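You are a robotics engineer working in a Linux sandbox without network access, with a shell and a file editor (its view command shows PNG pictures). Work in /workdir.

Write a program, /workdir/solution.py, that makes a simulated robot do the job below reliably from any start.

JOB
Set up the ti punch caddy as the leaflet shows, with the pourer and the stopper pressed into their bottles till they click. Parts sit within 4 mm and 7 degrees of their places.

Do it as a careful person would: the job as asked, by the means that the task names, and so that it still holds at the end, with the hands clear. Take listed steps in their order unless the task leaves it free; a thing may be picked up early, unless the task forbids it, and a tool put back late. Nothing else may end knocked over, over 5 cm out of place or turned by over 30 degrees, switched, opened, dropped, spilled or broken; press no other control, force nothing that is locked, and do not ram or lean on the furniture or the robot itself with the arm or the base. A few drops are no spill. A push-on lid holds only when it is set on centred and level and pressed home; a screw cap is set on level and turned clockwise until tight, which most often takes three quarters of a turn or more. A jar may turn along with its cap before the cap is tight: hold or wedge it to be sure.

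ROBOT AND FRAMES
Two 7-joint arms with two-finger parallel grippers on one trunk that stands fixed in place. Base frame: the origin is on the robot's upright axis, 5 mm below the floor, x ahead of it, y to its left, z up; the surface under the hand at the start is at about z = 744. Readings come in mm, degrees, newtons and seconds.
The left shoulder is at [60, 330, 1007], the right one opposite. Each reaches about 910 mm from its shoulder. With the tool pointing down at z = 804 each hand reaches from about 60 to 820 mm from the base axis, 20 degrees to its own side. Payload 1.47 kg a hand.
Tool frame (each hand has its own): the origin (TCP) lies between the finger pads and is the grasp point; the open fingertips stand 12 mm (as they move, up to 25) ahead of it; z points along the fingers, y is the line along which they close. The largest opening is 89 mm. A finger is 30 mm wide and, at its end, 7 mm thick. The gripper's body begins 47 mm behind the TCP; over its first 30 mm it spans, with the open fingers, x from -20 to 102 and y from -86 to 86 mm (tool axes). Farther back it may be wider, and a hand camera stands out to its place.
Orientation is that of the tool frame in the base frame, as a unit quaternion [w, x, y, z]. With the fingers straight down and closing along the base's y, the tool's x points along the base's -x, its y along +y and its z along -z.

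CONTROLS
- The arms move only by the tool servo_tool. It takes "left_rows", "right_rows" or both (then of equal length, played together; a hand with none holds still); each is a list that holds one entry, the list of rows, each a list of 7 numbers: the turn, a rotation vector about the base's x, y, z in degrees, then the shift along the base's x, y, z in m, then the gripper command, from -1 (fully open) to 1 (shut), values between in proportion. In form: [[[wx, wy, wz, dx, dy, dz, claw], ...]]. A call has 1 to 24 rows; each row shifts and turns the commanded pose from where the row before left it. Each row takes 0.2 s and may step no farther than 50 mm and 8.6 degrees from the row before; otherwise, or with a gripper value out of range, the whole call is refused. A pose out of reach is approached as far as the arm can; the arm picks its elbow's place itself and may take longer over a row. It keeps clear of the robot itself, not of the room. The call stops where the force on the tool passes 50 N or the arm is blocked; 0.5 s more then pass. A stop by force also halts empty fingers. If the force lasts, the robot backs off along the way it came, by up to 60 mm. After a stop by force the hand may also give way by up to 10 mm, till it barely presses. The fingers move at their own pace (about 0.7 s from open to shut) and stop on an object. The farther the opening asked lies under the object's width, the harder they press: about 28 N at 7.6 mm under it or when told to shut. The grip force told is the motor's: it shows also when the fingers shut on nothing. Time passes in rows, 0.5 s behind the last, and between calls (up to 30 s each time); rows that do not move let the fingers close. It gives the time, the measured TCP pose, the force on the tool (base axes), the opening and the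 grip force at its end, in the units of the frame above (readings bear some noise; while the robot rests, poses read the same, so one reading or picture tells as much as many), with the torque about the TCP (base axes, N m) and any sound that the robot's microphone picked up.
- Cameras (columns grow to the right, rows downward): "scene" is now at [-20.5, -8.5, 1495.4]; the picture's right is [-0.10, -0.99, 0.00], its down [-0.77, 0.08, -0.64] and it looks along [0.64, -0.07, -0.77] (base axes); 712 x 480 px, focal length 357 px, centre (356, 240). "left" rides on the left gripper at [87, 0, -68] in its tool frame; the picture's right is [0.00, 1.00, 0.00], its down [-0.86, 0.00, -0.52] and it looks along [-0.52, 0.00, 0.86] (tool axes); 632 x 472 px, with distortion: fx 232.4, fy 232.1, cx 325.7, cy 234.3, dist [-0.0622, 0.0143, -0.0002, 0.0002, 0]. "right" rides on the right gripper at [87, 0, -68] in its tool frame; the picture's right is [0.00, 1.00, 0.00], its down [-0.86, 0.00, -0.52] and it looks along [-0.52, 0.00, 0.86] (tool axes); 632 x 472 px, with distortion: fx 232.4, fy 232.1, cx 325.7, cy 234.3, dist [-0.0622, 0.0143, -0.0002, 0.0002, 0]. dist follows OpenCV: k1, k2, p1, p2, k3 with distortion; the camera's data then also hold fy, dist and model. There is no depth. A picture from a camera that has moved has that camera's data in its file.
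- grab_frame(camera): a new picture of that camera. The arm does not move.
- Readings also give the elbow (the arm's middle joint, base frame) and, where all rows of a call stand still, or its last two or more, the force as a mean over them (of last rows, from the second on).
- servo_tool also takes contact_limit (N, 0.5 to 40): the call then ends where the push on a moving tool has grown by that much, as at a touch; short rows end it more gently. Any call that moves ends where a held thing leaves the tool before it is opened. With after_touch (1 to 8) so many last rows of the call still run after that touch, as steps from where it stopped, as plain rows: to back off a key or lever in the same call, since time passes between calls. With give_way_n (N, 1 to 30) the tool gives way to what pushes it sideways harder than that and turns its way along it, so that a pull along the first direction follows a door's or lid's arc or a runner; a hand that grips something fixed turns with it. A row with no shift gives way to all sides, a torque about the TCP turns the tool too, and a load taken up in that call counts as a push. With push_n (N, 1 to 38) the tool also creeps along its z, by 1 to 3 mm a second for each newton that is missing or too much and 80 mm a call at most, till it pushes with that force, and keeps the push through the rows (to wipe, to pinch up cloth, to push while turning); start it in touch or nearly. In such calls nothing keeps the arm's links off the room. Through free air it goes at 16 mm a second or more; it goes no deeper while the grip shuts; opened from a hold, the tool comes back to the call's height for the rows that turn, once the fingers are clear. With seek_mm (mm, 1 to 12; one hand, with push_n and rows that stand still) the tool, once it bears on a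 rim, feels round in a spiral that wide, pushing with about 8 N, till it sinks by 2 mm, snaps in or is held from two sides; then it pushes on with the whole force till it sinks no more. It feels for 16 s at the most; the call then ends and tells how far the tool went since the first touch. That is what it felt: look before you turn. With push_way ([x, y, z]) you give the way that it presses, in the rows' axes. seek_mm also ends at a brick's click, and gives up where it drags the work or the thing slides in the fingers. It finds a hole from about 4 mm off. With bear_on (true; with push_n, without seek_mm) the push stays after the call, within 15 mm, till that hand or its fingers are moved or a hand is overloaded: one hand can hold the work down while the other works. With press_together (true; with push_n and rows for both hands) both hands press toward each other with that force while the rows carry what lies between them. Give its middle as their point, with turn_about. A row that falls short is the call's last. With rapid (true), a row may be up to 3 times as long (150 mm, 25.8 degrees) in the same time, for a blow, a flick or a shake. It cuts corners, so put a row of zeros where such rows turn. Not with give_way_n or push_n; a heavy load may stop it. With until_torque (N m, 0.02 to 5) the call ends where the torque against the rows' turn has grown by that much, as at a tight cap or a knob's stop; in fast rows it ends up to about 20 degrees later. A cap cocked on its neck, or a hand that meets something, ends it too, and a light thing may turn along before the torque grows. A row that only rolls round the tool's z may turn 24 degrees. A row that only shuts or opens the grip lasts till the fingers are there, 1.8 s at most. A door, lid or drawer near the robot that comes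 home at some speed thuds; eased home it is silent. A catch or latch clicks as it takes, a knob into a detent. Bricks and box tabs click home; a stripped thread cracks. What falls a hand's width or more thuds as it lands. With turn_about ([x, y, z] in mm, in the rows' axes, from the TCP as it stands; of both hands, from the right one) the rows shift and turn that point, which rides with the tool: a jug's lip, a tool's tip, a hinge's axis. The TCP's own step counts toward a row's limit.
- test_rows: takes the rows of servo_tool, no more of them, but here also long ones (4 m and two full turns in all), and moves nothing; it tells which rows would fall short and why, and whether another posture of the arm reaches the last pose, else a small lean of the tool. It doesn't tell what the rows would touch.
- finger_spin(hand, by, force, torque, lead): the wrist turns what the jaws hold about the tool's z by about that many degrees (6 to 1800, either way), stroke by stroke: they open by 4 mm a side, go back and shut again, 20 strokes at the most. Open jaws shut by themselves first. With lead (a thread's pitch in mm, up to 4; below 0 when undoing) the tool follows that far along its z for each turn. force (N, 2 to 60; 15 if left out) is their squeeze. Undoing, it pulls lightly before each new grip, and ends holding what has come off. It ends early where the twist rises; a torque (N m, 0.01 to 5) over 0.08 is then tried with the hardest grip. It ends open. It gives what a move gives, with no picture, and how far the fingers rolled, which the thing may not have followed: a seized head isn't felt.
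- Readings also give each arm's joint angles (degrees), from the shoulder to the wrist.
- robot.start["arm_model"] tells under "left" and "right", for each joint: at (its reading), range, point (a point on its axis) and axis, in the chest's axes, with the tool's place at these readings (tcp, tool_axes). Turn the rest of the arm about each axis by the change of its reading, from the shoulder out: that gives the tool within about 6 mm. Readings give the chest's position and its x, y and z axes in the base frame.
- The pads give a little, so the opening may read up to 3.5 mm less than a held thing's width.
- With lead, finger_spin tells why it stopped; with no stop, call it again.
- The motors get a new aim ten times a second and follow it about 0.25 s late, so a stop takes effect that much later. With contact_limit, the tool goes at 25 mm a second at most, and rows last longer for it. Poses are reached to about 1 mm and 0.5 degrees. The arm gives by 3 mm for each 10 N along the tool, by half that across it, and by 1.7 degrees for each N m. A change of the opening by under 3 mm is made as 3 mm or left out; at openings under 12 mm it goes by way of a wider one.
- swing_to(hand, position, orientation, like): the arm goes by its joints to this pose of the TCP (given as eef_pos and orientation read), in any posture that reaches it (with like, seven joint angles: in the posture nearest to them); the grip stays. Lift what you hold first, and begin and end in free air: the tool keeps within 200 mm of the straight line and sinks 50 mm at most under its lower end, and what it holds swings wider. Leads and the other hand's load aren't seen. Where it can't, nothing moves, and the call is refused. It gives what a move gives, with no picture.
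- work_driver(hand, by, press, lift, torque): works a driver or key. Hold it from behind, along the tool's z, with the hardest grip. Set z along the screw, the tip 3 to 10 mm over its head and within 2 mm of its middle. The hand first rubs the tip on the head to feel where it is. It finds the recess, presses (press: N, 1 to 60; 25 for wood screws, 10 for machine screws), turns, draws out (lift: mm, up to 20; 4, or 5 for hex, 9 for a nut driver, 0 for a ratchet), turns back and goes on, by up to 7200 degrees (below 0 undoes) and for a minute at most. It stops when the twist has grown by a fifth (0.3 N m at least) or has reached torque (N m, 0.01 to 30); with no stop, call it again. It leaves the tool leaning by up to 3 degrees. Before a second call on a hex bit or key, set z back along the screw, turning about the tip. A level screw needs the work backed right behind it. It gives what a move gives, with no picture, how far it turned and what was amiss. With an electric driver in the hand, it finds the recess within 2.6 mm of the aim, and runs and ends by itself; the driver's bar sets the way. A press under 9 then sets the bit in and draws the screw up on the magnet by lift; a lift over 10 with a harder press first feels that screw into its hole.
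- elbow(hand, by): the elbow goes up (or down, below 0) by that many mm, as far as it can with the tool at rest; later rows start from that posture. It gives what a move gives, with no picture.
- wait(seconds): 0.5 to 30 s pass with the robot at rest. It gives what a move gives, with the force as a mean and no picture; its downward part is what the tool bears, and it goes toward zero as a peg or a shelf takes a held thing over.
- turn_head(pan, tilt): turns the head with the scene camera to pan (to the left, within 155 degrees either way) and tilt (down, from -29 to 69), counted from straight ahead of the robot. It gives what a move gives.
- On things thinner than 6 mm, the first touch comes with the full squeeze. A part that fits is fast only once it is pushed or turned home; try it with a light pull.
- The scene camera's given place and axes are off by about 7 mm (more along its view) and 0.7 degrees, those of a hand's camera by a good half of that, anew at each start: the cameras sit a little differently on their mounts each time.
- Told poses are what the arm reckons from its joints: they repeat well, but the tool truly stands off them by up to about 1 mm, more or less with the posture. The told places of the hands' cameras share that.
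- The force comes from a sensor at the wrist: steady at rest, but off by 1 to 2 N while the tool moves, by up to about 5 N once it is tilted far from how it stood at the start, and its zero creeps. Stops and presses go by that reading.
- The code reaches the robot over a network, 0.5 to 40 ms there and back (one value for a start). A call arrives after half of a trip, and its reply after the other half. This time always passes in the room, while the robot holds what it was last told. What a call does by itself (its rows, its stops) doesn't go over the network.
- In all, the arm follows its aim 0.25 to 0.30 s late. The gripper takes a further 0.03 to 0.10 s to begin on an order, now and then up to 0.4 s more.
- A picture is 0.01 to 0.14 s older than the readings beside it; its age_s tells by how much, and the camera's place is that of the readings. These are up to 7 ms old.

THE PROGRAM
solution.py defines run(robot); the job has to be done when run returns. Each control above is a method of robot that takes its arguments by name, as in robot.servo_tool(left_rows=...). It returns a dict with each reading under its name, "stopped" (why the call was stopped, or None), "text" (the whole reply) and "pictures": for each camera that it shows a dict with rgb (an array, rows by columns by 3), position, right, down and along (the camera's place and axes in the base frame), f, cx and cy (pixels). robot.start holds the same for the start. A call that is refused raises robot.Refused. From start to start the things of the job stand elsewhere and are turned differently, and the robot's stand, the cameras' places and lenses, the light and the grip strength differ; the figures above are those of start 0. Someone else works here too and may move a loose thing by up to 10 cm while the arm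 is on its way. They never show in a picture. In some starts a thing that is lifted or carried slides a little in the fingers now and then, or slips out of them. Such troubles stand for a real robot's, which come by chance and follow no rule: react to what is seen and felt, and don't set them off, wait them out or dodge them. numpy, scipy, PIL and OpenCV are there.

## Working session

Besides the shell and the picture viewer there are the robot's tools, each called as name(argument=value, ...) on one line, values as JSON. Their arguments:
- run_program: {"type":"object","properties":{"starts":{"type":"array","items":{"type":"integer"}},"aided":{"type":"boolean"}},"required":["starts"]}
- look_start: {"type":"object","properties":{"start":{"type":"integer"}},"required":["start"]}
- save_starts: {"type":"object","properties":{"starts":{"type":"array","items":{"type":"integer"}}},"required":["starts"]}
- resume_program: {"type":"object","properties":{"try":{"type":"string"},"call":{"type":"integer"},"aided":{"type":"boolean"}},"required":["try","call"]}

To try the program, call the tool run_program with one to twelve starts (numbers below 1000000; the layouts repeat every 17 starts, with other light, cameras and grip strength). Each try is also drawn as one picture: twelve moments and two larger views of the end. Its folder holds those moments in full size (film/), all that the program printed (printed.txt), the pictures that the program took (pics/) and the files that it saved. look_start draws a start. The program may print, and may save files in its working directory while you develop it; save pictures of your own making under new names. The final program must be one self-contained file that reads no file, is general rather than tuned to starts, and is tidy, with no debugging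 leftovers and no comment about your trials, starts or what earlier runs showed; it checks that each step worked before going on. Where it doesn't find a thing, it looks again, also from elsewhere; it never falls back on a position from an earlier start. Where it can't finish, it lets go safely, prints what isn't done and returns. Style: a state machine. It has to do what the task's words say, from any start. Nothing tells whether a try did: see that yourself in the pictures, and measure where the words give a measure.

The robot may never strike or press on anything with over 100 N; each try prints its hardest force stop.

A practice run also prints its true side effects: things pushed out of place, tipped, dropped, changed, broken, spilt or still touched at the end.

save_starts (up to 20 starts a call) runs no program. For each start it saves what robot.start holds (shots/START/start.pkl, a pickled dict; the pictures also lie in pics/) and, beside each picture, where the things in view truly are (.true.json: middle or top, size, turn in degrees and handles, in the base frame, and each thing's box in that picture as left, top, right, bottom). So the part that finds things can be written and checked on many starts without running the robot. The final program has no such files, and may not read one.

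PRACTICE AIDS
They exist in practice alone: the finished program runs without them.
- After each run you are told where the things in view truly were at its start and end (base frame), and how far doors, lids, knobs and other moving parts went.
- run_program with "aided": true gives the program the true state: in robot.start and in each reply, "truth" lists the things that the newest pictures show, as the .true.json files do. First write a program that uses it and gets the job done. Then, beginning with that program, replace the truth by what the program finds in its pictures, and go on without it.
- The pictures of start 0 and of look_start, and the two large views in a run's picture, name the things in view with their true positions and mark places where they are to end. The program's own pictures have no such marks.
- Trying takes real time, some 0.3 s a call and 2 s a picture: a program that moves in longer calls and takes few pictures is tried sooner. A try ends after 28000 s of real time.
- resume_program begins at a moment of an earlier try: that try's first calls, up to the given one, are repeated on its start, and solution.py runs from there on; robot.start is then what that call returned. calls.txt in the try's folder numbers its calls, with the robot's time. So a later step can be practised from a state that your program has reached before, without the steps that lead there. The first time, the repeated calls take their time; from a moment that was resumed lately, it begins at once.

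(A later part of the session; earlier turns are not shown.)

```bash
cd /workdir; cat src/40_view.py src/50_scene.py
```

```text
# ------------------------------------------------------------------- views

FAR = 1000.0

# Ranges of redness, blueness and lightness, as logarithms and against the table's own colour.
COLOURS = {
    "table": ((-0.7, 0.17), (-0.22, 0.3), (-1.3, 0.7)),
    "walnut": ((0.5, 1.1), (-0.55, 0.0), (-0.75, 0.1)),
    "hollow": ((0.4, 1.3), (-1.0, 0.1), (-4.0, -0.65)),
    "pale": ((0.3, 0.62), (-0.45, -0.13), (-0.25, 0.9)),
    "cork": ((0.33, 1.0), (-0.8, -0.13), (-1.0, 0.9)),
    "paper": ((0.25, 0.62), (-0.16, 0.14), (-0.35, 0.9)),
    "amber": ((0.42, 0.8), (-1.5, -0.45), (-0.1, 0.7)),
    "ruby": ((0.7, 1.2), (-0.7, 0.1), (-0.85, -0.2)),
    "foil": ((0.15, 0.65), (-1.3, -0.55), (-1.0, -0.3)),
    "black": ((0.05, 0.65), (-0.3, 0.25), (-4.0, -0.5)),
    "steel": ((0.15, 0.55), (-0.14, 0.4), (-0.75, 0.9)),
    "lime": ((-0.5, 0.24), (-3.0, -0.45), (-0.9, 0.7)),
    "red": ((1.15, 4.0), (-1.2, 0.5), (-3.0, 0.0)),
}


def sample(image, uv):
    """The image's values at pixel positions of shape (..., 2); zero outside the image."""
    flat = np.clip(uv, -9, 9999).reshape(-1, 2).astype(np.float32)
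    grid = np.resize(flat, (len(flat) // 512 + 1, 512, 2))
    values = cv2.remap(image, grid, None, cv2.INTER_LINEAR)
    return values.reshape(-1, *image.shape[2:])[:len(flat)].reshape(uv.shape[:-1] + image.shape[2:])


class Camera:
    """Where a hand's camera sits on the tool: as it is told, and as it is measured."""

    def __init__(self):
        self.told = shift(87.5, 0.3, -68.7) @ turn("y", -31.13) @ turn("z", 90)
        self.mount = self.told


class View:
    """One picture of a hand's camera, with the state of that hand."""

    def __init__(self, picture, camera, position, width):
        self.camera, self.width = camera, width
        axes = Rotation.from_matrix(np.c_[picture["right"], picture["down"], picture["along"]])
        self.tool = shift(*position)
        self.tool[:3, :3] = axes.as_matrix() @ camera.told[:3, :3].T
        self.focal = np.array([picture["f"], picture.get("fy", picture["f"])])
        self.centre = np.array([picture["cx"], picture["cy"]])
        self.distortion = picture.get("dist", np.zeros(5))
        self.image = cv2.GaussianBlur(picture["rgb"].astype(np.float32), (0, 0), 0.6)
        self.maps = {}

    @cached_property
    def tones(self):
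        """Redness, blueness and lightness of each pixel against the table, the teal expanse."""
        red, green, blue = cv2.split(np.log(self.image + 4))
        tones = np.array([red - green, blue - green, green])
        teal = (tones[0] < -0.11) & (np.abs(tones[1] + 0.15) < 0.18) & (green > 3.7)
        if teal.sum() < 500:
            return tones - np.float32([-0.22, -0.14, 4.75])[:, None, None]
        return tones - np.median(tones[:, teal], axis=1)[:, None, None]

    def colour(self, name):
        """How much each pixel is of that colour, from 0 to 1."""
        if name not in self.maps:
            if name.startswith("not "):
                found = 1 - self.colour(name[4:])
            elif name == "rim":
                dull = self.tones[2] + self.tones[1] - self.tones[0]
                ridge = cv2.morphologyEx(dull, cv2.MORPH_BLACKHAT, np.ones((7, 7)))
                found = np.clip(4 * ridge - 0.2, 0, 1)
            else:
                inside = [np.minimum(tone - low, high - tone)
                          for tone, (low, high) in zip(self.tones, COLOURS[name])]
                found = np.clip(np.min(inside, axis=0) / 0.12 + 0.5, 0, 1)
            self.maps[name] = cv2.GaussianBlur(found, (0, 0), 0.7)
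        return self.maps[name]

    @property
    def pose(self):
        return self.tool @ self.camera.mount

    def pixels(self, points):
        """Where points, given in the camera's frame, appear."""
        k1, k2, p1, p2, _ = self.distortion
        depth = np.maximum(points[..., 2], 1)
        x, y = points[..., 0] / depth, points[..., 1] / depth
        r2 = np.minimum(x * x + y * y, 5)
        gain = 1 + (k1 + k2 * r2) * r2 + 2 * (p1 * y + p2 * x)
        return np.stack([x * gain + p2 * r2, y * gain + p1 * r2], axis=-1) * self.focal + self.centre

    def project(self, points):
        return self.pixels(apply(inv(self.pose), points))

    def cover(self, things=()):
        """For each pixel, how far below the camera the view is sure to be free of these things."""
        height = self.pose[2, 3]
        hulls = [(height - hull[:, 2].max(), hull) for thing in things
                 for hull in (apply(thing.pose, piece.hull) for piece in thing.kind.shape.pieces)]
        hulls += [(-FAR, apply(self.tool, corners(solid))) for solid in gripper(self.width)[:9]]
        free = np.zeros(self.image.shape[:2], np.float32)
        free[3:-3, 3:-3] = 2 * FAR
        for drop, hull in sorted(hulls, key=lambda entry: -entry[0]):
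            local = apply(inv(self.pose), hull)
            if local[:, 2].min() > 5:
                outline = cv2.convexHull(self.pixels(local).round().astype(np.int32))
                cv2.fillConvexPoly(free, outline, FAR + drop)
        return cv2.erode(free, np.ones((5, 5)))

    def sees(self, points, cover, uv=None):
        uv = self.project(points) if uv is None else uv
        return sample(cover, uv) > FAR + self.pose[2, 3] - points[..., 2]

    def cross_edge(self, uv, normal, reach):
        """The offset and strength of the likeliest edge along each normal."""
        steps = np.arange(-reach - 1, reach + 1.01, 0.5)
        across = uv[:, None] + normal[:, None] * steps[:, None]
        sideways = normal[:, None, ::-1] * (-1, 1)
        profile = sum(sample(self.image, across + k * sideways) for k in (-1, 0, 1)) / 3
        slope = np.linalg.norm(profile[:, 2:] - profile[:, :-2], axis=2)
        before, here, after = slope[:, :-2], slope[:, 1:-1], slope[:, 2:]
        peaks = here * (here >= before) * (here >= after)
        best = np.arange(len(uv)), np.argmax(peaks * np.exp(-(steps[2:-2] / reach) ** 2), axis=1)
        bend = np.minimum(before - 2 * here + after, -1e-6)
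        return steps[2:-2][best[1]] + 0.25 * np.clip((before - after) / bend, -1, 1)[best], peaks[best]


def fit_edges(tracks, place, sigma, reaches):
    """Finds the x, about zero within sigma, that lays the shapes' edges on the pictures' edges.

    tracks lists (view, shape, cover), and place(x) each shape's pose in its camera's frame.
    Returns x, its uncertainty, and the share of the visible edges that were met.
    """
    sigma = np.maximum(sigma, 1e-4)
    x = np.zeros(len(sigma))
    for reach in reaches:
        points, normals, found, weights = [], [], [], []
        for (view, shape, cover), T in zip(tracks, place(x)):
            edge = shape.edges(inv(T)[:3, 3])
            if cover is not None:
                edge = edge[view.sees(apply(view.pose @ T, edge[:, :3]), cover)]
            uv = view.pixels(apply(T, edge[:, :3]))
            normal = unit(view.pixels(apply(T, edge[:, :3] + 0.1 * edge[:, 3:])) - uv)[:, ::-1] * (1, -1)
            offset, strength = view.cross_edge(uv, normal, reach)
            points.append(edge[:, :3])
            normals.append(normal)
            found.append(uv + normal * offset[:, None])
            weights.append(np.clip((strength - 3) / 15, 0, 1))
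        normals, found, weights = np.vstack(normals), np.vstack(found), np.hstack(weights)

        def misses(x):
            uv = [track[0].pixels(apply(T, p)) for track, T, p in zip(tracks, place(x), points)]
            return dot(np.vstack(uv) - found, normals)

        miss = misses(x)
        J = np.stack([(misses(x + 1e-3 * e) - miss) / 1e-3 for e in np.eye(len(x))], axis=1)
        step = np.zeros(len(x))
        for _ in range(8):
            w = 4 * weights / (1 + ((miss + J @ step) / (reach / 3)) ** 2) ** 2
            H = J.T @ (J * w[:, None]) + np.diag(sigma ** -2)
            step = -np.linalg.solve(H, J.T @ (w * miss) + x / sigma ** 2)
        x = x + step
    met = (np.abs(miss + J @ step) < 0.9) & (weights > 0.1)
    return x, np.sqrt(np.diag(inv(H))), met.sum() / max(len(met), 12)


# ------------------------------------------------------------------- scene

AREA = ((250, 1200), (-750, 750))                       # where the table may lie
POSE_ERROR = (0.45, 0.45, 0.45, 0.05, 0.05, 0.05)       # of the tool, from one view to another
ON_TABLE = (8, 8, 0, 0, 0, 5)                           # how far a thing may be off its guessed pose
IN_SEAT = (1.2, 1.2, 0.7, 0.5, 0.5, 0)
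FIRM = (0.25, 1, 0.25, 0.12, 0.12, 0.12)                # in the fingers, in the tool's axes
SLID = (3, 1, 3, 1, 6, 1)
UNMOVED = (0.7, 0.7, 0.3, 0, 0, 0.15)
UNSEEN = 0.3                                            # what a hidden point counts for


def grid(limits, pitch):
    axes = [np.arange(low, high + pitch / 2, pitch) for low, high in limits]
    return np.stack(np.meshgrid(*axes, indexing="ij"), axis=-1).reshape(-1, len(axes)).astype(float)


def shown(colour, points, looks):
    """The share of the visible points, along the last axis, that show the colour."""
    total, count = 0.0, 0.0
    for view, cover in looks:
        uv = view.project(points)
        seen = view.sees(points, cover, uv)
        total, count = total + dot(sample(view.colour(colour), uv), seen), count + seen.sum(-1)
    lacking = np.maximum(0.3 * len(looks) * points.shape[-2] - count, 0)
    return (total + UNSEEN * lacking) / (count + lacking)


def likeness(probes, poses, looks):
    """How well the pictures show the probes' colours at each pose, from 0 to 1."""
    shares = [shown(colour, points @ poses[:, :3, :3].transpose(0, 2, 1) + poses[:, None, :3, 3], looks)
              for colour, points in probes]
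    return np.exp(np.log(np.maximum(shares, 0.01)).mean(0))


class Scene:
    """What the hands' cameras have found out about the table and the things on it."""

    def __init__(self):
        self.cameras = {hand: Camera() for hand in HANDS}
        self.table = 740.0
        self.outline = None
        self.things = {}

    def others(self, *names):
        return [thing for name, thing in self.things.items() if name not in names]

    def seat(self, name):
        seat = self.things[PARTS[name].base].pose @ PARTS[name].seat
        return spun(seat, heading(self.things["caddy"].pose[:, 0]) - heading(seat[:, 0]))

    def seated(self, name, pose=None):
        """Whether the part stands in its seat, however it is turned."""
        pose = self.things[name].pose if pose is None else pose
        return np.linalg.norm(pose[:3, 3] - self.seat(name)[:3, 3]) < 12 and lean(pose) < 15

    def misturn(self, name):
        """By how much a seated part is turned from how it should stand."""
        angle = heading(self.things[name].pose[:, 0]) - heading(self.things["caddy"].pose[:, 0])
        return wrap(angle, PARTS[name].period) if PARTS[name].period else 0.0

    def put(self, name, pose):
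        """Notes a thing's pose; the parts seated in it go along."""
        change = pose @ inv(self.things[name].pose)
        for other, part in PARTS.items():
            if part.base == name and other in self.things and self.seated(other):
                self.put(other, change @ self.things[other].pose)
        self.things[name].pose = pose

    def hover(self, name, pose):
        """The pose above this one at which the part is clear of what it stands in or lies against."""
        rise = PARTS[name].depth if self.seated(name, pose) else 35 * (lean(pose) > 45)
        return shift(z=HOVER + rise) @ pose

    def inset(self, spots):
        """How far inside the table's edge the spots lie."""
        inward = unit(np.roll(self.outline, -1, axis=0) - self.outline)[:, ::-1] * (-1, 1)
        return dot(spots[:, None] - self.outline, inward).min(1)

    def room(self, spots, name):
        """How far the spots lie from all things but the named one, as seen from above."""
        clouds = [apply(thing.pose, thing.kind.shape.cloud)[:, :2] for thing in self.others(name)]
        return cKDTree(np.vstack(clouds + [np.zeros((1, 2))])).query(spots)[0]

    def find_table(self, views):
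        spots = grid(AREA, 10)
        points = np.c_[spots, np.full(len(spots), self.table)][:, None] + ring(4, 0, 3)
        bare = spots[shown("table", points, [(view, view.cover()) for view in views]) > 0.55]
        self.outline = cv2.convexHull(bare.astype(np.float32))[:, 0] if len(bare) > 500 else None
        return self.outline is not None

    def find_mounts(self, views):
        """Places each camera on its hand by where the open fingers appear."""
        for camera in self.cameras.values():
            own = [view for view in views if view.camera is camera]
            view, told = own[0], inv(camera.told)
            edge = finger_edges(view.width).edges(camera.told[:3, 3])
            points, ahead = apply(told, edge[:, :3]), apply(told, edge[:, :3] + edge[:, 3:])
            normal = 1.5 * unit(view.pixels(ahead) - view.pixels(points))[:, ::-1] * (1, -1)
            shifts = grid(((-14, 14), (-12, 12), (-12, 16)), 1.2) * (1, 1, 1.6)
            uv = view.pixels(points - shifts[:, None])
            image = np.log(np.mean([v.image for v in own], axis=0) + 10)
            contrast = np.linalg.norm(sample(image, uv + normal) - sample(image, uv - normal), axis=-1)
            camera.mount = camera.told @ shift(*shifts[np.minimum(contrast, 1).mean(1).argmax()])

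    def calibrate(self, views):
        """Measures the cameras' mounts and the table's height on the fingers and the caddy."""
        caddy, cameras = self.things["caddy"], list(self.cameras.values())

        def mounts(x):
            return {c: nudged(c.mount, step) for c, step in zip(cameras, x.reshape(-1, 6))}

        def place(x):
            mount, pose = mounts(x), nudged(caddy.pose, x[12:18])
            return [inv(nudged(view.tool, error) @ mount[view.camera]) @ pose
                    for view, error in zip(views, x[18:].reshape(-1, 6))
                    ] + [inv(mount[view.camera]) for view in views]

        tracks = [(view, caddy.kind.shape, view.cover(self.others("caddy"))) for view in views]
        tracks += [(view, finger_edges(view.width), None) for view in views]
        sigma = (3, 3, 3, 0.3, 0.3, 0.3) * 2 + (9, 9, 9, 0, 0, 3) + POSE_ERROR * len(views)
        x, _, met = fit_edges(tracks, place, sigma, (9, 7, 5, 3, 2, 1.5))
        if met > 0.6:
            for camera, mount in mounts(x).items():
                camera.mount = mount
            caddy.pose = nudged(caddy.pose, x[12:18])
            self.table = caddy.pose[2, 3]
        return met > 0.6

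    def orient(self, views):
        """Finds the table and the caddy, and measures the cameras on them."""
        self.find_mounts(views)
        if not self.find_table(views):
            return False
        pose, score = self.search("caddy", views)
        self.things["caddy"] = Thing(KINDS["caddy"], pose)
        return score > 0.4 and self.calibrate(views)

    def search(self, name, views, near=None):
        """The pose on the table at which the thing shows best, and how well it shows there."""
        kind, best = KINDS[name], (None, 0.0)
        looks = [(view, view.cover(self.others(name))) for view in views]
        pitch, turning = kind.pitch
        spots = grid(AREA if near is None else [(c - 130, c + 130) for c in near[:2]], pitch)
        spots = spots[(self.inset(spots) > 20) & (self.room(spots, name) > 9)]
        spots = np.c_[spots, np.zeros(len(spots))]
        for rest in kind.rests:
            base = shift(z=self.table) @ kind.resting(rest)

            def poses(places):
                T = turn("z", places[:, 2]) @ base
                T[:, :2, 3] += places[:, :2]
                return T.astype(np.float32)

            def fittest(places, probes, count):
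                score = likeness(probes, poses(places), looks)
                order = np.argsort(-score)[:count]
                return places[order[score[order] >= 0.4 * score.max()]], score.max()

            places, _ = fittest(spots, kind.probes[:1], 100 * turning)
            tries = np.arange(0, 360, turning)[:, None] * UP
            for scale, count in zip((1, 0.6, 0.4, 0.2, 0.1, 0.05), (30, 30, 10, 3, 1, 1)):
                places, score = fittest((places[:, None] + tries).reshape(-1, 3), kind.probes, count)
                tries = grid([(-1, 1)] * 3, 1) * (pitch, pitch, turning) * scale
            if score > best[1]:
                best = poses(places)[0].astype(float), score
        return best

    def refine(self, name, pose, views, sigma=ON_TABLE, about=None, reaches=(6, 4, 3, 2, 1.5)):
        """Fits a thing's edges; returns its pose and the share of its edges that were met.

        sigma is its freedom in the frame `about`.
        """
        about = shift(*pose[:3, 3]) if about is None else about

        def moved(x):
            return about @ nudged(np.eye(4), x[:6]) @ inv(about) @ pose

        def place(x):
            return [inv(nudged(view.pose, error)) @ moved(x)
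                    for view, error in zip(views, x[6:].reshape(-1, 6))]

        tracks = [(view, KINDS[name].look or KINDS[name].shape, cover) for view, cover in self.looks(name, views)]
        x, _, met = fit_edges(tracks, place, np.r_[sigma, np.tile(POSE_ERROR, len(views)) * (len(views) > 1)], reaches)
        return moved(x), met

    def looks(self, name, views):
        return [(view, view.cover(self.others(name))) for view in views]

    def evidence(self, name, pose, views):
        return likeness(KINDS[name].probes, pose[None], self.looks(name, views))[0]

    def find(self, name, views, near=None, least=0.3):
        """Searches the table for a thing and notes where it is."""
        pose, score = self.search(name, views, near)
        if score < least:
            return False
        pose, met = self.refine(name, pose, views)
        if met < 0.45 or score * met < 0.26:
            return False
        self.things.setdefault(name, Thing(KINDS[name], pose))
        self.put(name, pose)
        self.read_label(name, views)
        return True

    def track(self, name, views, sigma, about=None, turns=(0,)):
        """Measures a thing anew close to where it was; false if it is not there."""
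        pose, met = max((self.refine(name, spun(self.things[name].pose, angle), views, sigma, about)
                         for angle in turns), key=lambda fit: fit[1])
        if met > 0.5:
            self.put(name, pose)
        return met > 0.5

    def track_held(self, name, view):
        """Measures how a part lies in the fingers; false if it does not show there."""
        pose, pads = self.things[name].pose, view.tool @ shift(z=15)
        best, merit = self.refine(name, pose, [view], FIRM, pads)
        for x, z, angle in itertools.product((0, -6, 6), (0, -6, 6), (0, -14, 14)):
            doubt = 0.12 + 0.01 * np.count_nonzero((x, z, angle))
            if merit < (0.6 if x or z or angle else 0.85):
                guess = pads @ shift(x, 0, z) @ turn("y", angle) @ inv(pads) @ pose
                fitted, met = self.refine(name, guess, [view], SLID, pads)
                if met - doubt > merit:
                    best, merit = fitted, met - doubt
        if merit > 0.4:
            self.things[name].pose = best
        return merit > 0.4

    def measure(self, name, views):
        """Measures how a part stands and is turned in its seat; false if the views leave that open."""
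        period, label = PARTS[name].period, KINDS[name].label
        if label or not period:
            return self.track(name, views, IN_SEAT) and self.read_label(name, views)
        sigma = (*IN_SEAT[:5], 10)
        return (self.track(name, views, sigma, turns=(0, -10, 10, -22, 22))
                or self.track(name, views, sigma, turns=range(36, period - 30, 18)))

    def locate(self, name, views):
        """Measures a part that rests in its seat or on the table, or finds it nearby."""
        pose = self.things[name].pose
        if self.seated(name):
            return self.track(name, views, IN_SEAT)
        fitted, met = self.refine(name, pose, views, (3, 3, 0.3, 0, 0, 5 * (lean(pose) > 45)))
        if met > 0.75 or (met > 0.5 and self.evidence(name, fitted, views) > 0.3):
            self.put(name, fitted)
            return True
        return self.find(name, views, apply(pose, KINDS[name].shape.cloud).mean(0), least=0.6)

    def settle(self, name):
        """Lets a released part sink into its seat or onto the table."""
        thing = self.things[name]
        if self.seated(name):
            seat = self.seat(name)
            thing.pose = spun(seat, heading(thing.pose[:, 0]) - heading(seat[:, 0]))
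        else:
            rest = thing.kind.resting(max(thing.kind.rests, key=lambda r: dot(r[2, :3], thing.pose[2, :3])))
            T = thing.pose @ inv(rest)
            thing.pose = shift(*T[:2, 3], self.table) @ turn("z", heading(T[:, 0])) @ rest

    def watch(self, view, held=None):
        """Follows loose things that the view shows to have been moved."""
        for name, thing in self.things.items():
            if name == held or (name in PARTS and self.seated(name)):
                continue
            points = apply(thing.pose, thing.kind.shape.cloud)
            if view.sees(points, view.cover(self.others(name))).mean() > 0.7:
                score = self.evidence(name, thing.pose, [view])
                if score < 0.35 and self.refine(name, thing.pose, [view])[1] < 0.6:
                    self.find(name, [view], points.mean(0), least=0.6)

    def read_label(self, name, views):
        """Turns a standing bottle so that its label is where it shows; true if that is sure."""
        thing, score = self.things[name], np.zeros(360)
        if not thing.kind.label or lean(thing.pose) > 15:
            return True
        radius, cues = thing.kind.label
        for view, cover in self.looks(name, views):
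            pose, _ = self.refine(name, thing.pose, [view], IN_SEAT, reaches=(3, 2, 1.5))
            toward = unit(apply(inv(pose), view.pose[:3, 3]) - ring(radius, 50, 360)) * (1, 1, 0)
            facing = np.clip(2 * dot(unit(toward), ring(1, 0, 360)) - 0.9, 0, 1) * np.linalg.norm(toward, axis=1)
            for arc, tone, rows, level, spread in cues:
                points = apply(pose, np.stack([ring(radius, z, 360) for z in rows]))
                signal = np.array(list(rows.values())) @ sample(view.tones[tone], view.project(points))
                vote = np.clip((signal - level) / spread, -1, 1) * facing * view.sees(points, cover).all(0)
                score += sum(np.roll(vote, k) for k in range(-arc, arc + 1))
        best = score.argmax()
        thing.pose = thing.pose @ turn("z", (best + 90) * score.any())
        return score[best] - score[np.abs(wrap(np.arange(360) - best)) > 9].max() > 3
```

```bash
cd /workdir; cat src/60_plan.py; cat dev/hook.py dev/r.py L dev/mkresume.py dev/p1.py build.sh
```

```text
# ---------------------------------------------------------------- planning

STANDOFF = 55       # the hand comes and goes this far along its fingers
HOVER = 14          # a carried part starts and ends this far above what it rests in
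PLAY = 8           # the least by which the jaws open wider than what they take
LINK_SOLIDS = {2: np.array([cylinder(55, (-200, 0)), box((0, 105), (-80, 80), (-55, 55))]),
               4: np.array([cylinder(48, (-340, -120)), box((-45, 45), (-75, 75), (-120, 45))]),
               5: np.array([box((-116, 44), (-50, 50), (-53, 72))])}
HAND_MARGINS = np.array([1.8] * 4 + [5] * 9)


def clearance(frame, solids, cloud, table):
    """How far each solid, fixed in the frame, stays from the cloud and the table (up to 45 mm)."""
    centre, half, rounding = solids[:, :3], solids[:, 3:6], solids[:, 6]
    local = (cloud - frame[:3, 3]) @ frame[:3, :3]
    near = ((local > (centre - half).min(0) - 45) & (local < (centre + half).max(0) + 45)).all(1)
    up = np.abs(frame[2, :3])
    lowest = apply(frame, centre)[:, 2] - half @ up + rounding * (up[0] + up[1] - np.hypot(*up[:2]))
    return np.minimum(gap(solids, local[near]).min(0, initial=45), lowest - table)


def backed(T, distance=STANDOFF):
    return T @ shift(z=-distance)


def spun(pose, angle):
    """The pose turned about the upright through its origin."""
    return nudged(pose, np.r_[0, 0, 0, 0, 0, angle])


def twisting(pose, target):
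    """Poses that turn an upright part where it stands, till it is turned like the target."""
    angle = wrap(heading(target[:, 0]) - heading(pose[:, 0]))
    return [spun(pose, a) for a in np.linspace(0, angle, 3 + int(abs(angle) / 5))]


@dataclass
class Transfer:
    """One way to take a part and set it down elsewhere."""
    cost: float
    name: str
    arm: "Arm"
    grasp: np.ndarray               # the tool's pose in the part's frame
    width: float
    target: np.ndarray = None
    posture: np.ndarray = None      # from which the hand goes in


class Space:
    """The free room around the things, for one arm."""

    def __init__(self, scene, arm, without=()):
        self.arm, self.kin, self.table = arm, arm.kinematics, scene.table
        clouds = [apply(thing.pose, thing.kind.shape.cloud) for thing in scene.others(*without)]
        self.cloud = np.vstack(clouds + [arm.other.parked_cloud])

    def hand_room(self, T, width):
        return (clearance(T, gripper(width), self.cloud, self.table) - HAND_MARGINS).min()

    def opening(self, T, width):
        """How wide the jaws may open around a part."""
        return width + next((play for play in (2 * PLAY, 1.5 * PLAY)
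                             if self.hand_room(shift(z=2) @ T, width + play) > 0.5), PLAY)

    def arm_room(self, q):
        F = self.kin.frames(q)
        links = [clearance(F[k], solids, self.cloud, self.table).min() for k, solids in LINK_SOLIDS.items()]
        return min(min(links) - 12, F[4, 0, 3] - 150)

    def room(self, q, width, load=None):
        """The room left at a posture; load is the carried shape and its pose in the tool frame."""
        T = self.kin.tool(q)
        rooms = [self.hand_room(T, width), self.arm_room(q)]
        if load:
            rooms.append(clearance(T @ load[1], load[0].solids, self.cloud, self.table).min())
        return min(rooms)

    def posture(self, poses, near=None):
        """A free posture at the first pose from which the tool can go on through the others."""
        Q, awkward = self.kin.postures(poses[min(1, len(poses) - 1)])
        if near is not None:
            awkward = awkward + np.abs(Q - near).max(1) / 100
        for q in Q[np.argsort(awkward)[:40:8]]:
            chain = [q]
            for T in poses:
                q = self.kin.settle(q, T)
                if q is None or np.abs(q - chain[-1]).max() > 45 or self.arm_room(q) < 0:
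                    break
                chain.append(q)
            else:
                return chain[1]
        return None

    def passable(self, a, b, width, load, need, most_lean):
        """Whether a swing by the joints from a to b is short, straight and free enough."""
        if np.abs(b - a).max() > 100:
            return False
        ends = self.kin.tool(np.array([a, b]))[:, :3, 3]
        count = 3 + int(np.linalg.norm(ends[1] - ends[0]) / 15 + np.abs(b - a).max() / 6)
        Q = line(a, b, count)
        T, straight = self.kin.tool(Q), line(*ends, count)
        if np.abs(T[:, :3, 3] - straight).max() > 60 or T[:, 2, 3].min() < ends[:, 2].min() - 25:
            return False
        if load and lean(T @ load[1]).max() > most_lean:
            return False
        return all(self.room(q, width, load) >= need(p) for q, p in zip(Q, T[:, :3, 3]))

    def route(self, start, goal, width, load=None):
        """Postures to swing through from start to goal, as low as is safe; or None."""
        ends = self.kin.tool(np.array([start, goal]))
        rooms = np.array([self.room(q, width, load) for q in (start, goal)])
        most_lean = lean(ends @ load[1]).max() + 10 if load else 180

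        def need(position):
            away = np.linalg.norm(ends[:, :3, 3] - position, axis=1)
            return min(16 if load else 30, (rooms - 3 + 0.15 * np.maximum(away - 40, 0)).min())

        low, high = np.sort(ends[:, 2, 3])
        heights = [low] + [high + rise for rise in (0, 40, 90, 150, 220, 300, 380)]
        for height, pull in itertools.product(heights, (0, 0.6)):
            legs = [self.rise(q, height, pull) for q in (start, goal)]
            middle = None not in legs and self.cross(legs[0][-1], legs[1][-1], load, most_lean < 25)
            if not middle:
                continue
            stops, path = legs[0][1:] + middle + legs[1][-2::-1], [start]
            while stops:
                reach = next((k for k in reversed(range(len(stops)))
                              if self.passable(path[-1], stops[k], width, load, need, most_lean)), None)
                if reach is None:
                    break
                path, stops = path + [stops[reach]], stops[reach + 1:]
            else:
                return path[1:]
        return None

    def rise(self, q, height, pull):
        """Postures that take the tool up to a height, drawing it toward the shoulder by `pull`."""
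        T, chain = self.kin.tool(q), [q]
        way = UP + pull * unit((self.kin.shoulder - T[:3, 3]) * (1, 1, 0))
        climb = max(height - T[2, 3], 0)
        for distance in np.linspace(0, climb, int(climb / 80 + 1.95))[1:]:
            chain.append(self.kin.settle(chain[-1], shift(*way * distance) @ T))
            if chain[-1] is None:
                return None
        return chain

    def cross(self, a, b, load, upright):
        """Postures from a to b that keep the TCP on a straight line, and a load upright if asked."""
        ends, chain = self.kin.tool(np.array([a, b]))[:, :3, 3], []
        count = 3 + int(np.abs(b - a).max() / 30)
        for q, position in list(zip(line(a, b, count), line(*ends, count)))[1:-1]:
            T = self.kin.tool(q)
            axis = (T @ load[1])[:3, 2] if upright else UP
            righting = unit(np.cross(axis, UP)) * np.degrees(np.arccos(np.clip(axis[2], -1, 1)))
            fixed = self.kin.settle(q, nudged(T, np.r_[position - T[:3, 3], righting]))
            chain.append(q if fixed is None else fixed)
        return chain + [b]


class Planner:
    """Finds the next transfer that brings a part to its seat, or nearer to it."""

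    def __init__(self, scene, arms, name, spurned=(), without=()):
        self.scene, self.name, self.part, self.spurned = scene, name, PARTS[name], spurned
        self.pose, self.kind = scene.things[name].pose, KINDS[name]
        self.spaces = {arm: Space(scene, arm, [name, *without]) for arm in arms}
        self.known = {}

    def holds(self, pose):
        """Each way to hold the part as it rests at that pose: cost, grasp and width."""
        local = pose[0, :3] if abs(pose[2, 2]) > 0.8 else -pose[2, :3]
        spins = turn("z", heading(local) + np.arange(0, 360, 15))
        seated = self.scene.seated(self.name, pose)
        for tilt, height, from_tip, from_side in seated and self.part.twists or self.part.holds:
            for side in (1, -1) if tilt else (1,):
                grasps = (spins @ shift(z=height) @ pointing(0, side * tilt)
                          @ shift(side * (15 - from_side), 0, from_tip - fingertip(self.part.width)))
                for grasp, (_, roll, rise) in zip(grasps, (pose @ grasps)[:, 2, :3]):
                    if rise < 0.1 and abs(roll) < 0.3:
                        yield 1.5 * (1 + rise) + 10 * abs(roll), grasp, self.part.width

    def pinches(self):
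        pads = (8, 0), (6, 8), (6, -8), (3.5, 0), (4, 11.5), (4, -11.5)
        for (height, width, skew), flip, tilt, (from_tip, aside) in itertools.product(
                self.part.pinches, (0, 180), range(-30, 61, 15), pads):
            for azimuth in {heading(self.pose[:, 2]) + flip + side * skew for side in (1, -1)}:
                grasp = (inv(self.pose) @ shift(*apply(self.pose, height * UP)) @ pointing(azimuth, tilt)
                         @ shift(aside, 0, from_tip - fingertip(width)))
                if self.fits(grasp, width):
                    yield 3 - from_tip / 4 + abs(aside) / 12 + bool(skew % 90), grasp, width

    def fits(self, grasp, width):
        return (clearance(grasp, gripper(width + PLAY), self.kind.shape.cloud, -FAR) > HAND_MARGINS).all()

    def access(self, arm, T, width):
        """The cost of having that hand at T; infinite where it cannot be."""
        key = arm, width, (T[:3] * (40, 40, 40, 1) + 0.37).astype(int).tobytes()
            space, self.known[key] = self.spaces[arm], np.inf
            near = np.linalg.norm(backed(T, 247)[:3, 3] - arm.kinematics.shoulder) < 730
            if near and space.hand_room(T, width + PLAY) > 0:
                cramped = max(8 - space.hand_room(shift(z=8) @ T, width + 2 * PLAY), 0) / 4
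                self.known[key] = arm.kinematics.postures(T)[1].min(initial=np.inf) + cramped

    def takes(self, pose, grips):
        """The grips that a hand can get on the part at that pose, cheapest first."""
        return cheapest(Transfer(cost + self.access(arm, pose @ grasp, width), self.name, arm, grasp, width)
                        for (cost, grasp, width), arm in itertools.product(grips, self.spaces))

    def first_takes(self, rough):
        takes = self.takes(self.pose, [*self.holds(self.pose),
                                       *(self.pinches() if rough and abs(self.pose[2, 2]) < 0.5 else ())])
        for take, T in itertools.product(takes, self.spurned):
            take.cost += 2 * (np.abs(difference(T, self.pose @ take.grasp)).max() < 12)
        return cheapest(takes)

    def transfers(self, takes, targets):
        """Each take with each target, given with the cost of what is left to do from there."""
        return cheapest(replace(t, target=target, cost=t.cost + rest + self.access(t.arm, target @ t.grasp, t.width))
                        for t in takes for target, rest in targets)

    def resting_places(self):
        """Poses on bare stretches of the table where the part can wait for another grip."""
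        rests = [rest for rest in self.kind.rests if abs(lean(rest) - lean(self.kind.rests[0])) < 9]
        rest = self.kind.resting(max(rests, key=lambda rest: dot(rest[2, :3], self.pose[2, :3])))
        spots = grid(((400, 760), (-400, 400)), 20)
        room = np.minimum(self.scene.room(spots, self.name), self.scene.inset(spots) - 30)
        room -= np.linalg.norm(apply(rest, self.kind.shape.cloud)[:, :2], axis=1).max()
        merit = np.minimum(room, 70) - 0.12 * np.linalg.norm(spots - (520, 0), axis=1)
        places = []
        while len(places) < 5 * 24 and (room > 15).any():
            spot = spots[np.where(room > 15, merit, -np.inf).argmax()]
            room[np.linalg.norm(spots - spot, axis=1) < 130] = 0
            places += list(shift(*spot, self.scene.table) @ turn("z", np.arange(0, 360, 15)) @ rest)
        return places

    def detours(self, takes, stops, goals):
        """Transfers to those of the stops from which a second transfer reaches a goal."""
        seconds = [(self.transfers(self.takes(stop, self.holds(stop))[:60], goals), stop) for stop in stops]
        found = []
        for second, stop in sorted(((s[0], stop) for s, stop in seconds if s), key=lambda e: e[0].cost):
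            if len(found) < 40 or second.cost + takes[0].cost + 3 < found[0].cost:
                found = cheapest(found + self.transfers(takes[:60], [(stop, second.cost + 3)])[:3])
        return found

    def proven(self, transfer):
        """Whether the arm has a way through the whole transfer."""
        space, grasp, width = self.spaces[transfer.arm], transfer.grasp, transfer.width
        take, leave = self.pose @ grasp, transfer.target @ grasp
        if not self.fits(grasp, width) or any(space.hand_room(backed(T, d), width + PLAY) < 0
                                              for T in (take, leave) for d in (18, 36, STANDOFF)):
            return False
        if self.scene.seated(self.name):
            turning = [pose @ grasp for pose in twisting(self.pose, transfer.target)]
            transfer.posture = space.posture([backed(take), *turning, backed(leave)])
            return transfer.posture is not None and all(space.hand_room(T, width + 5) > 0 for T in turning)
        lifted, above = (self.scene.hover(self.name, pose) @ grasp for pose in (self.pose, transfer.target))
        transfer.posture = space.posture([backed(take), take, lifted])
        start = None if transfer.posture is None else space.kin.settle(transfer.posture, lifted)
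        goal, load = space.posture([above, leave, backed(leave)], start), (self.kind.shape, inv(grasp))
        return (all(q is not None and space.room(q, width, load) > 0 for q in (start, goal))
                and space.route(start, goal, width, load) is not None)

    def first_proven(self, ranked):
        return next(filter(self.proven, ranked[:15] + ranked[15::1 + len(ranked) // 25]), None)

    def toward_seat(self):
        seat, period = self.scene.seat(self.name), self.part.period or 15
        seated = self.scene.seated(self.name)
        worst = max(abs(self.scene.misturn(self.name)) - 20, 0) if seated else 180
        offs = {angle: abs(wrap(angle, period)) for angle in range(0, 360, 18 if period % 15 else 15)}
        goals = [(spun(seat, angle), off and 2 + off / 30) for angle, off in offs.items() if off <= worst]
        direct = self.transfers(self.first_takes(rough=False), goals)
        best = self.first_proven([t for t in direct if t.cost < 9 or seated])
        takes = [] if best or seated else self.first_takes(rough=True)
        if takes:
            best = self.first_proven(cheapest(direct + self.detours(takes, self.resting_places(), goals)))
        return best

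    def aside(self):
        """A transfer that takes the part out of another's way."""
        places = [(T, 0) for T in self.resting_places() if np.linalg.norm(T[:2, 3] - self.pose[:2, 3]) > 120]
        return self.first_proven(self.transfers(self.first_takes(rough=True)[:30], places))


def cheapest(transfers):
    return sorted((t for t in transfers if np.isfinite(t.cost)), key=lambda t: t.cost)


def plan(scene, arms, name, spurned):
    """The next transfer for the part; where it is hemmed in, one for the loose part in its way."""
    transfer = Planner(scene, arms, name, spurned).toward_seat()
    for other in PARTS:
        if transfer is None and other != name and not scene.seated(other):
            if Planner(scene, arms, name, without=[other]).toward_seat():
                transfer = Planner(scene, arms, other, spurned).aside()
    return transfer


def viewpoint(scene, arms, busy, name, views):
    """An arm and a posture from which a seated part shows from a new side."""
    pose, options = scene.things[name].pose, []
    height, distance, elevation, bearings, _ = SIGHTS[name]
    middle = apply(pose, height * UP)
    for bearing, scale, arm, swerve, tilt in itertools.product(
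            AROUND, (1, 1.5), arms, range(-75, 76, 25), range(0, 81, 20)):
        way = apply(turn("z", heading(pose[:, 0]) + bearing) @ turn("y", -elevation), (1, 0, 0))
        eye = middle + scale * distance * way
        T = pointing(heading(eye - arm.kinematics.shoulder) + swerve, tilt)
        camera = T @ scene.cameras[arm.hand].mount
        T[:3, 3] = eye - camera[:3, 3]
        x, y, z = -way @ camera[:3, :3]
        if abs(x) < 0.7 * z and -0.5 * z < y < 0.05 * z:
            Q, awkward = arm.kinematics.postures(T)
            known = max(dot(way, unit(view.pose[:3, 3] - middle)) for view in views)
            cost = ((awkward + np.abs(Q - arm.joints).max(1) / 60).min(initial=np.inf) + 2 * (arm is not busy)
                    + 200 * max(known - 0.75, 0) ** 2 + np.abs(wrap(np.subtract(bearings, bearing))).min() / 8
                    + 10 * scale)
            options.append((cost, arm, T, eye))
    spaces = {arm: Space(scene, arm) for arm in arms}
    screens = {arm: cKDTree(Space(scene, arm, [name, PARTS[name].base]).cloud) for arm in arms}
    for _, arm, T, eye in sorted(options, key=lambda option: option[0]):
        space = spaces[arm]
        if screens[arm].query(line(middle, eye, 20))[0].min() > 18 and space.hand_room(T, arm.width) > 14:
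            posture = space.posture([T], arm.joints)
            if posture is not None and space.route(arm.joints, posture, arm.width):
                return arm, posture
    raise Trouble(f"no camera gets a view of the {name}")


def pressing(scene, arms, name):
    """How to press a plug with the fingertips: arm, posture, the tool's pose at the touch, opening."""
    part, pose, options = PARTS[name], scene.things[name].pose, []
    cloud = KINDS[name].shape.cloud
    spout = apply(pose, cloud[cloud[:, 2] > part.cap + 3])
    opening = 12 if len(spout) else 0
    for arm, azimuth, tilt in itertools.product(arms, range(0, 360, 15), (0, 15, 30, 45, 60, 75)):
        T = (shift(*apply(pose, part.cap * UP)) @ pointing(heading(pose[:, 0]) + azimuth, tilt)
             @ shift(12 * bool(tilt), 0, -fingertip(opening)))
        if all(clearance(backed(T, d), gripper(opening), spout, -FAR).min() > 1.5 for d in (0, 15, 30)):
            lever = np.linalg.norm((T[:3, 3] - arm.kinematics.shoulder)[:2])
            options.append((arm.kinematics.postures(T)[1].min(initial=np.inf) + tilt / 15 + lever / 25, arm, T))
    for _, arm, T in sorted(options, key=lambda option: option[0]):
        space = Space(scene, arm, [name, part.base])
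        if all(space.hand_room(backed(T, d), opening) > 4 for d in (0, 30, 60)):
            posture = space.posture([backed(T, 60), T])
            if posture is not None and Space(scene, arm).route(arm.joints, posture, opening):
                return arm, posture, T, opening
    raise Trouble(f"no hand can press the {name}")


# ---- dev hooks
import pickle as _pk, time as _tm, traceback as _tb
np.set_printoptions(precision=1,suppress=True,linewidth=200)
_NAMES={'rum':'small rum bottle','syrup':'small syrup bottle','pourer':'rum pourer','stopper':'syrup stopper','lime':'serving lime','glass':'small punch glass','stick':'forked swizzle stick','caddy':'punch caddy','block':'drying block','leaflet':'leaflet'}
_CEN={'caddy':19,'block':15,'leaflet':132,'rum':85,'syrup':62.5,'lime':12,'glass':35,'stick':97,'stopper':-.5,'pourer':(-1.1,0,21.7)}
_LOG=[];_VIEWS=[];_FITS=[];_ST={'n':0,'t':0,'truth':{}}
_print=print
def _log(*a): _LOG.append(f"[{_ST['n']} {_ST['t']:.0f}s] "+' '.join(str(x) for x in a))
def print(*a): _log('PRINT',*a); _print(*a)
class _R:
    def __init__(s,r): s.r=r; s.start=r.start; s.Refused=r.Refused
    def __getattr__(s,k):
        def f(**a):
            _ST['n']+=1
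            try: o=getattr(s.r,k)(**a)
            except s.Refused as e: _log('REFUSED',e,np.array(a.get('like')),np.array(a.get('position'))); raise
            _ST['t']=o.get('time',_ST['t'])
            if k=='grab_frame':
                _ST['truth']={t['name']:t for t in o.get('truth') or []}; _ST['pic']=o['pictures'][a['camera']]; return o
            if k=='wait' and 'heard' not in o: return o
            h=a.get('hand') or ('left' if 'left_rows' in a else 'right')
            d=np.sum(a[h+'_rows'][0],0)[3:6]*1000 if k=='servo_tool' else np.abs(np.subtract(a['like'],o[h+'_joint angles'])).max().round() if k=='swing_to' else ''
            _log('   ',k[:5],h[0],d,{x:y for x,y in a.items() if x in('contact_limit','seek_mm')} or '','p',o[h+'_eef_pos'],'f',o[h+'_ft_force'],'w',o[h+'_gripper_width'],o['stopped'] or '',*(f'{x}={o[x]}' for x in o if x=='heard' or 'went' in x))
            return o
        return f
def _wrap(c,n,post=None,pre=None):
    g=getattr(c,n)
    def f(s,*a,**k):
        if pre: pre(s,*a,**k)
        o=g(s,*a,**k)
        if post: post(s,o,*a,**k)
        return o
    setattr(c,n,f)
def _look(s,v):
    v.index=len(_VIEWS); v.truth=_ST['truth']; p=dict(_ST['pic']); p['rgb']=None
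    _VIEWS.append((s.hand,p,s.reading('eef_pos'),s.width,v.truth,_ST['n']))
_wrap(Arm,'look',_look)
def _err(n,P,T):
    t=T.get(_NAMES[n]); c=_CEN[n]
    if not t: return ''
    return f"TRUE-err {apply(P,np.array(c) if np.ndim(c) else c*UP)-t['centre']} yaw {wrap(heading(P[:,0])-t['yaw']):.0f} tilt {lean(P):.0f}/{t['tilt']}"
def _ref(s,o,name,pose,views,*a,**k):
    _log('  fit',len(_FITS),name,[v.index for v in views][-3:],'d',difference(pose,o[0]),f'met {o[1]:.2f} ev {s.evidence(name,o[0],views):.2f}',_err(name,o[0],views[-1].truth))
    _FITS.append((name,pose,[v.index for v in views],a,k,o,{n:t.pose for n,t in s.things.items()}))
_wrap(Scene,'refine',_ref)
_wrap(Scene,'search',lambda s,o,n,*a,**k:_log('  search',n,None if o[0] is None else o[0][:3,3],round(o[1],2)))
_wrap(Scene,'read_label',lambda s,o,n,v:KINDS[n].label and _log('  label',n,o,f'misturn {s.misturn(n):.1f}',_err(n,s.things[n].pose,v[-1].truth)))
def _desc(T): return f'{heading(T[:3,2]+1e-3*T[:3,0]):.0f}/{(180-lean(T))*np.sign(T[2,0]+1e-3):.0f}'
for _s in State:
    if _s is not State.DONE: _wrap(Job,_s.name.lower(),pre=lambda s,_s=_s:_log(_s.name,s.name))
_wrap(Job,'plan',lambda s,o:s.transfer and _log('  plan',s.transfer.name,s.transfer.arm.hand,f'cost {s.transfer.cost:.1f} w {s.transfer.width}',_desc(s.thing.pose@s.transfer.grasp),'>',_desc(s.transfer.target@s.transfer.grasp),s.thing.pose[:3,3],s.transfer.target[:3,3]))
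def run(robot):
    job=Job(_R(robot)); t0=_tm.process_time()
    try: job.run()
    except Exception: print(_tb.format_exc())
    print(f"time {_ST['t']:.0f} calls {_ST['n']} pics {len(_VIEWS)} cpu {_tm.process_time()-t0:.0f}")
    open('log.txt','w').write('\n'.join(_LOG)+'\n')
    _pk.dump((_VIEWS,_FITS,{h:c.mount for h,c in job.scene.cameras.items()},job.scene.table,job.scene.outline,{n:t.pose for n,t in job.scene.things.items()},[a.reply for a in job.arms]),open('log.pkl','wb'))
from data import *
from PIL import Image
class Run:
    def __init__(s,tag):
        s.d=sorted(glob.glob(f'/workdir/runs/*{tag}' if '_' in tag else f'/workdir/runs/*_start{tag}'))[-1]
        s.V,s.F,s.M,s.table,s.outline,s.final,s.replies=pickle.load(open(s.d+'/log.pkl','rb'))
        s.files=[f for f in sorted(glob.glob(s.d+'/pics/*.png'),key=lambda f:int(f.split('/')[-1].split('_')[0])) if '/000_' not in f and 'scene' not in f]
        s.C={h:Camera() for h in HANDS}
        for h in HANDS: s.C[h].mount=s.M[h]
    @lru_cache(None)
    def view(s,i):
        h,p,pos,w,truth,n=s.V[i]; p=dict(p,rgb=np.array(Image.open(s.files[i]).convert('RGB')))
        v=View(p,s.C[h],pos,w); v.truth=truth; v.index=i; return v
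    def scene(s,k=None):
        S=Scene(); S.cameras,S.table,S.outline=s.C,s.table,s.outline
        S.things={n:Thing(KINDS[n],p) for n,p in (s.final if k is None else s.F[k][6]).items()}
        return S
    def crops(s,k,size=260,last=3,pose=None):
        name,p0,vi,a,kw,res,_=s.F[k]; S=s.scene(k); out=[]; P=res[0] if pose is None else pose
        for i in vi[-last:]:
            v=s.view(i); e=(KINDS[name].look or KINDS[name].shape).edges(apply(inv(P),v.pose[:3,3])); W=apply(P,e[:,:3])
            ok=v.sees(W,v.cover(S.others(name))); uv=v.project(W[ok] if ok.sum()>3 else W)
            im=crop(v,uv,size,sc=min(5,size/(np.ptp(np.clip(v.project(W),0,632),axis=0).max()+30))); cv2.putText(im,f'{k} {name} v{i}',(3,14),0,.45,(255,255,255)); out.append(im)
        return out
if __name__=='__main__':
    ims=[]
    for a in sys.argv[1:]:
        tag,ks=a.split(':'); R=Run(tag)
        for k in ks.split(','): ims+=[R.view(int(k[1:])).image] if k[0]=='v' else R.crops(int(k))
    sheet(ims,min(len(ims),5 if ims[0].shape[0]<400 else 2))
#!/bin/bash
# L start from-regex [lines]
f=$(ls -d runs/*_start$1 | tail -1)/log.txt
sed -n "/$2/,\$p" $f | sed -e 's/stopped in row [0-9]* ([a-z]* hand): the force on the tool changed by as much as was asked.*got/TOUCH/' -e 's/; the commanded pose is now the measured one//' -e 's/stopped in row [0-9]* ([a-z]* hand)://' -e "s/{'contact_limit': \(.*\)}/c\1/" -e 's/  */ /g' -e 's/,//g' -e 's/TRUE-err/E/' | head -${3:-60}
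# usage: mkresume.py tag fit body.py -> /tmp/res.py : restores the scene as it was after that fit
from r import *
import base64
R=Run(sys.argv[1]); k=int(sys.argv[2]); P=dict(R.F[k][6]); P[R.F[k][0]]=R.F[k][5][0]
D=pickle.load(open('/workdir/shots/6/start.pkl','rb'))
b=base64.b64encode(pickle.dumps((P,R.M,R.table,R.outline,D['arm_model']))).decode()
open('/tmp/res.py','w').write(f'''
import base64
_P,_M,_TABLE,_OUT,_AM=_pk.loads(base64.b64decode("{b}"))
_run0=run
def _restore(job):
    S=job.scene; S.table,S.outline=_TABLE,_OUT; S.things={{n:Thing(KINDS[n],p) for n,p in _P.items()}}; job.calibrated=True
    for h in HANDS: S.cameras[h].mount=_M[h]
    for a in job.arms: a.opening=a.width if a.reading('gripper_force')<5 else max(a.width-10,0)
def run(robot):
    robot.start.setdefault('arm_model',_AM); _run0(robot)
'''+open(sys.argv[3]).read())
from t6 import *
D=pickle.load(open('../shots/0/start.pkl','rb'))
class A:
    def __init__(s,h):
        s.hand=h; s.kinematics=Kinematics(D['arm_model'][h],D['chest position']); Q,c=s.kinematics.postures(shift(420,380 if h=='left' else -380,1110)@pointing(0,35)); s.joints=Q[c.argmin()]
    def cloud(s):
        F=s.kinematics.frames(s.joints)
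        return np.vstack([apply(F[k],grid(zip(x[:3]-x[3:6],x[:3]+x[3:6]),45)) for k,X in {**LINK_SOLIDS,7:gripper(89)}.items() for x in X])
def desc(T): return f'{heading(T[:3,2]+1e-3*T[:3,0]):.0f}/{(180-lean(T))*np.sign(T[2,0]+1e-3):.0f}'
def f(s):
    S,V,T=restore(s); arms=[A(h) for h in HANDS]; arms[0].other,arms[1].other=arms[::-1]; out=[]
    for n in('rum','syrup'):
        if n in T: S.things[n].pose=shift(*S.things[n].pose[:3,3])@turn('z',T[n]['yaw'])
    for n in PARTS:
        o=n[:4]+':'
        for k in range(4):
            t0=time.time(); t=plan(S,arms,n,())
            if t is None: o+=' NONE'; S.things[n].pose=S.seat(n); break
            if t.name!=n: o+=' MOVE '+t.name; S.things[t.name].pose=t.target; continue
            r=Space(S,t.arm).route(t.arm.joints,t.posture,40)
            o+=f' {t.arm.hand[0].upper()}{t.cost:.0f}{"" if t.width==PARTS[n].width else "w"+str(t.width)} {desc(S.things[n].pose@t.grasp)}>{desc(t.target@t.grasp)}'+(' NOROUTE' if r is None else '')+(f' {time.time()-t0:.0f}s' if time.time()-t0>5 else '')
            S.things[n].pose=t.target
            if S.seated(n) and abs(wrap(heading(t.target[:,0])-heading(S.seat(n)[:,0]),PARTS[n].period or 1))<2: break
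            o+='(seat)' if S.seated(n) else '(table)'
        out.append(o)
    print(s,' | '.join(out),flush=True)
if __name__=='__main__':
    from multiprocessing import Pool
    Pool(2).map(f,[int(a) for a in sys.argv[1:]] or range(17),1)
#!/bin/bash
cd /workdir
cat src/*.py | python3 -c "import sys; print(sys.stdin.read().rstrip())" > dev/lib.py
if [ -n "$1" ]; then (cat dev/lib.py; echo; echo; cat "$@") > solution.py; fi
```

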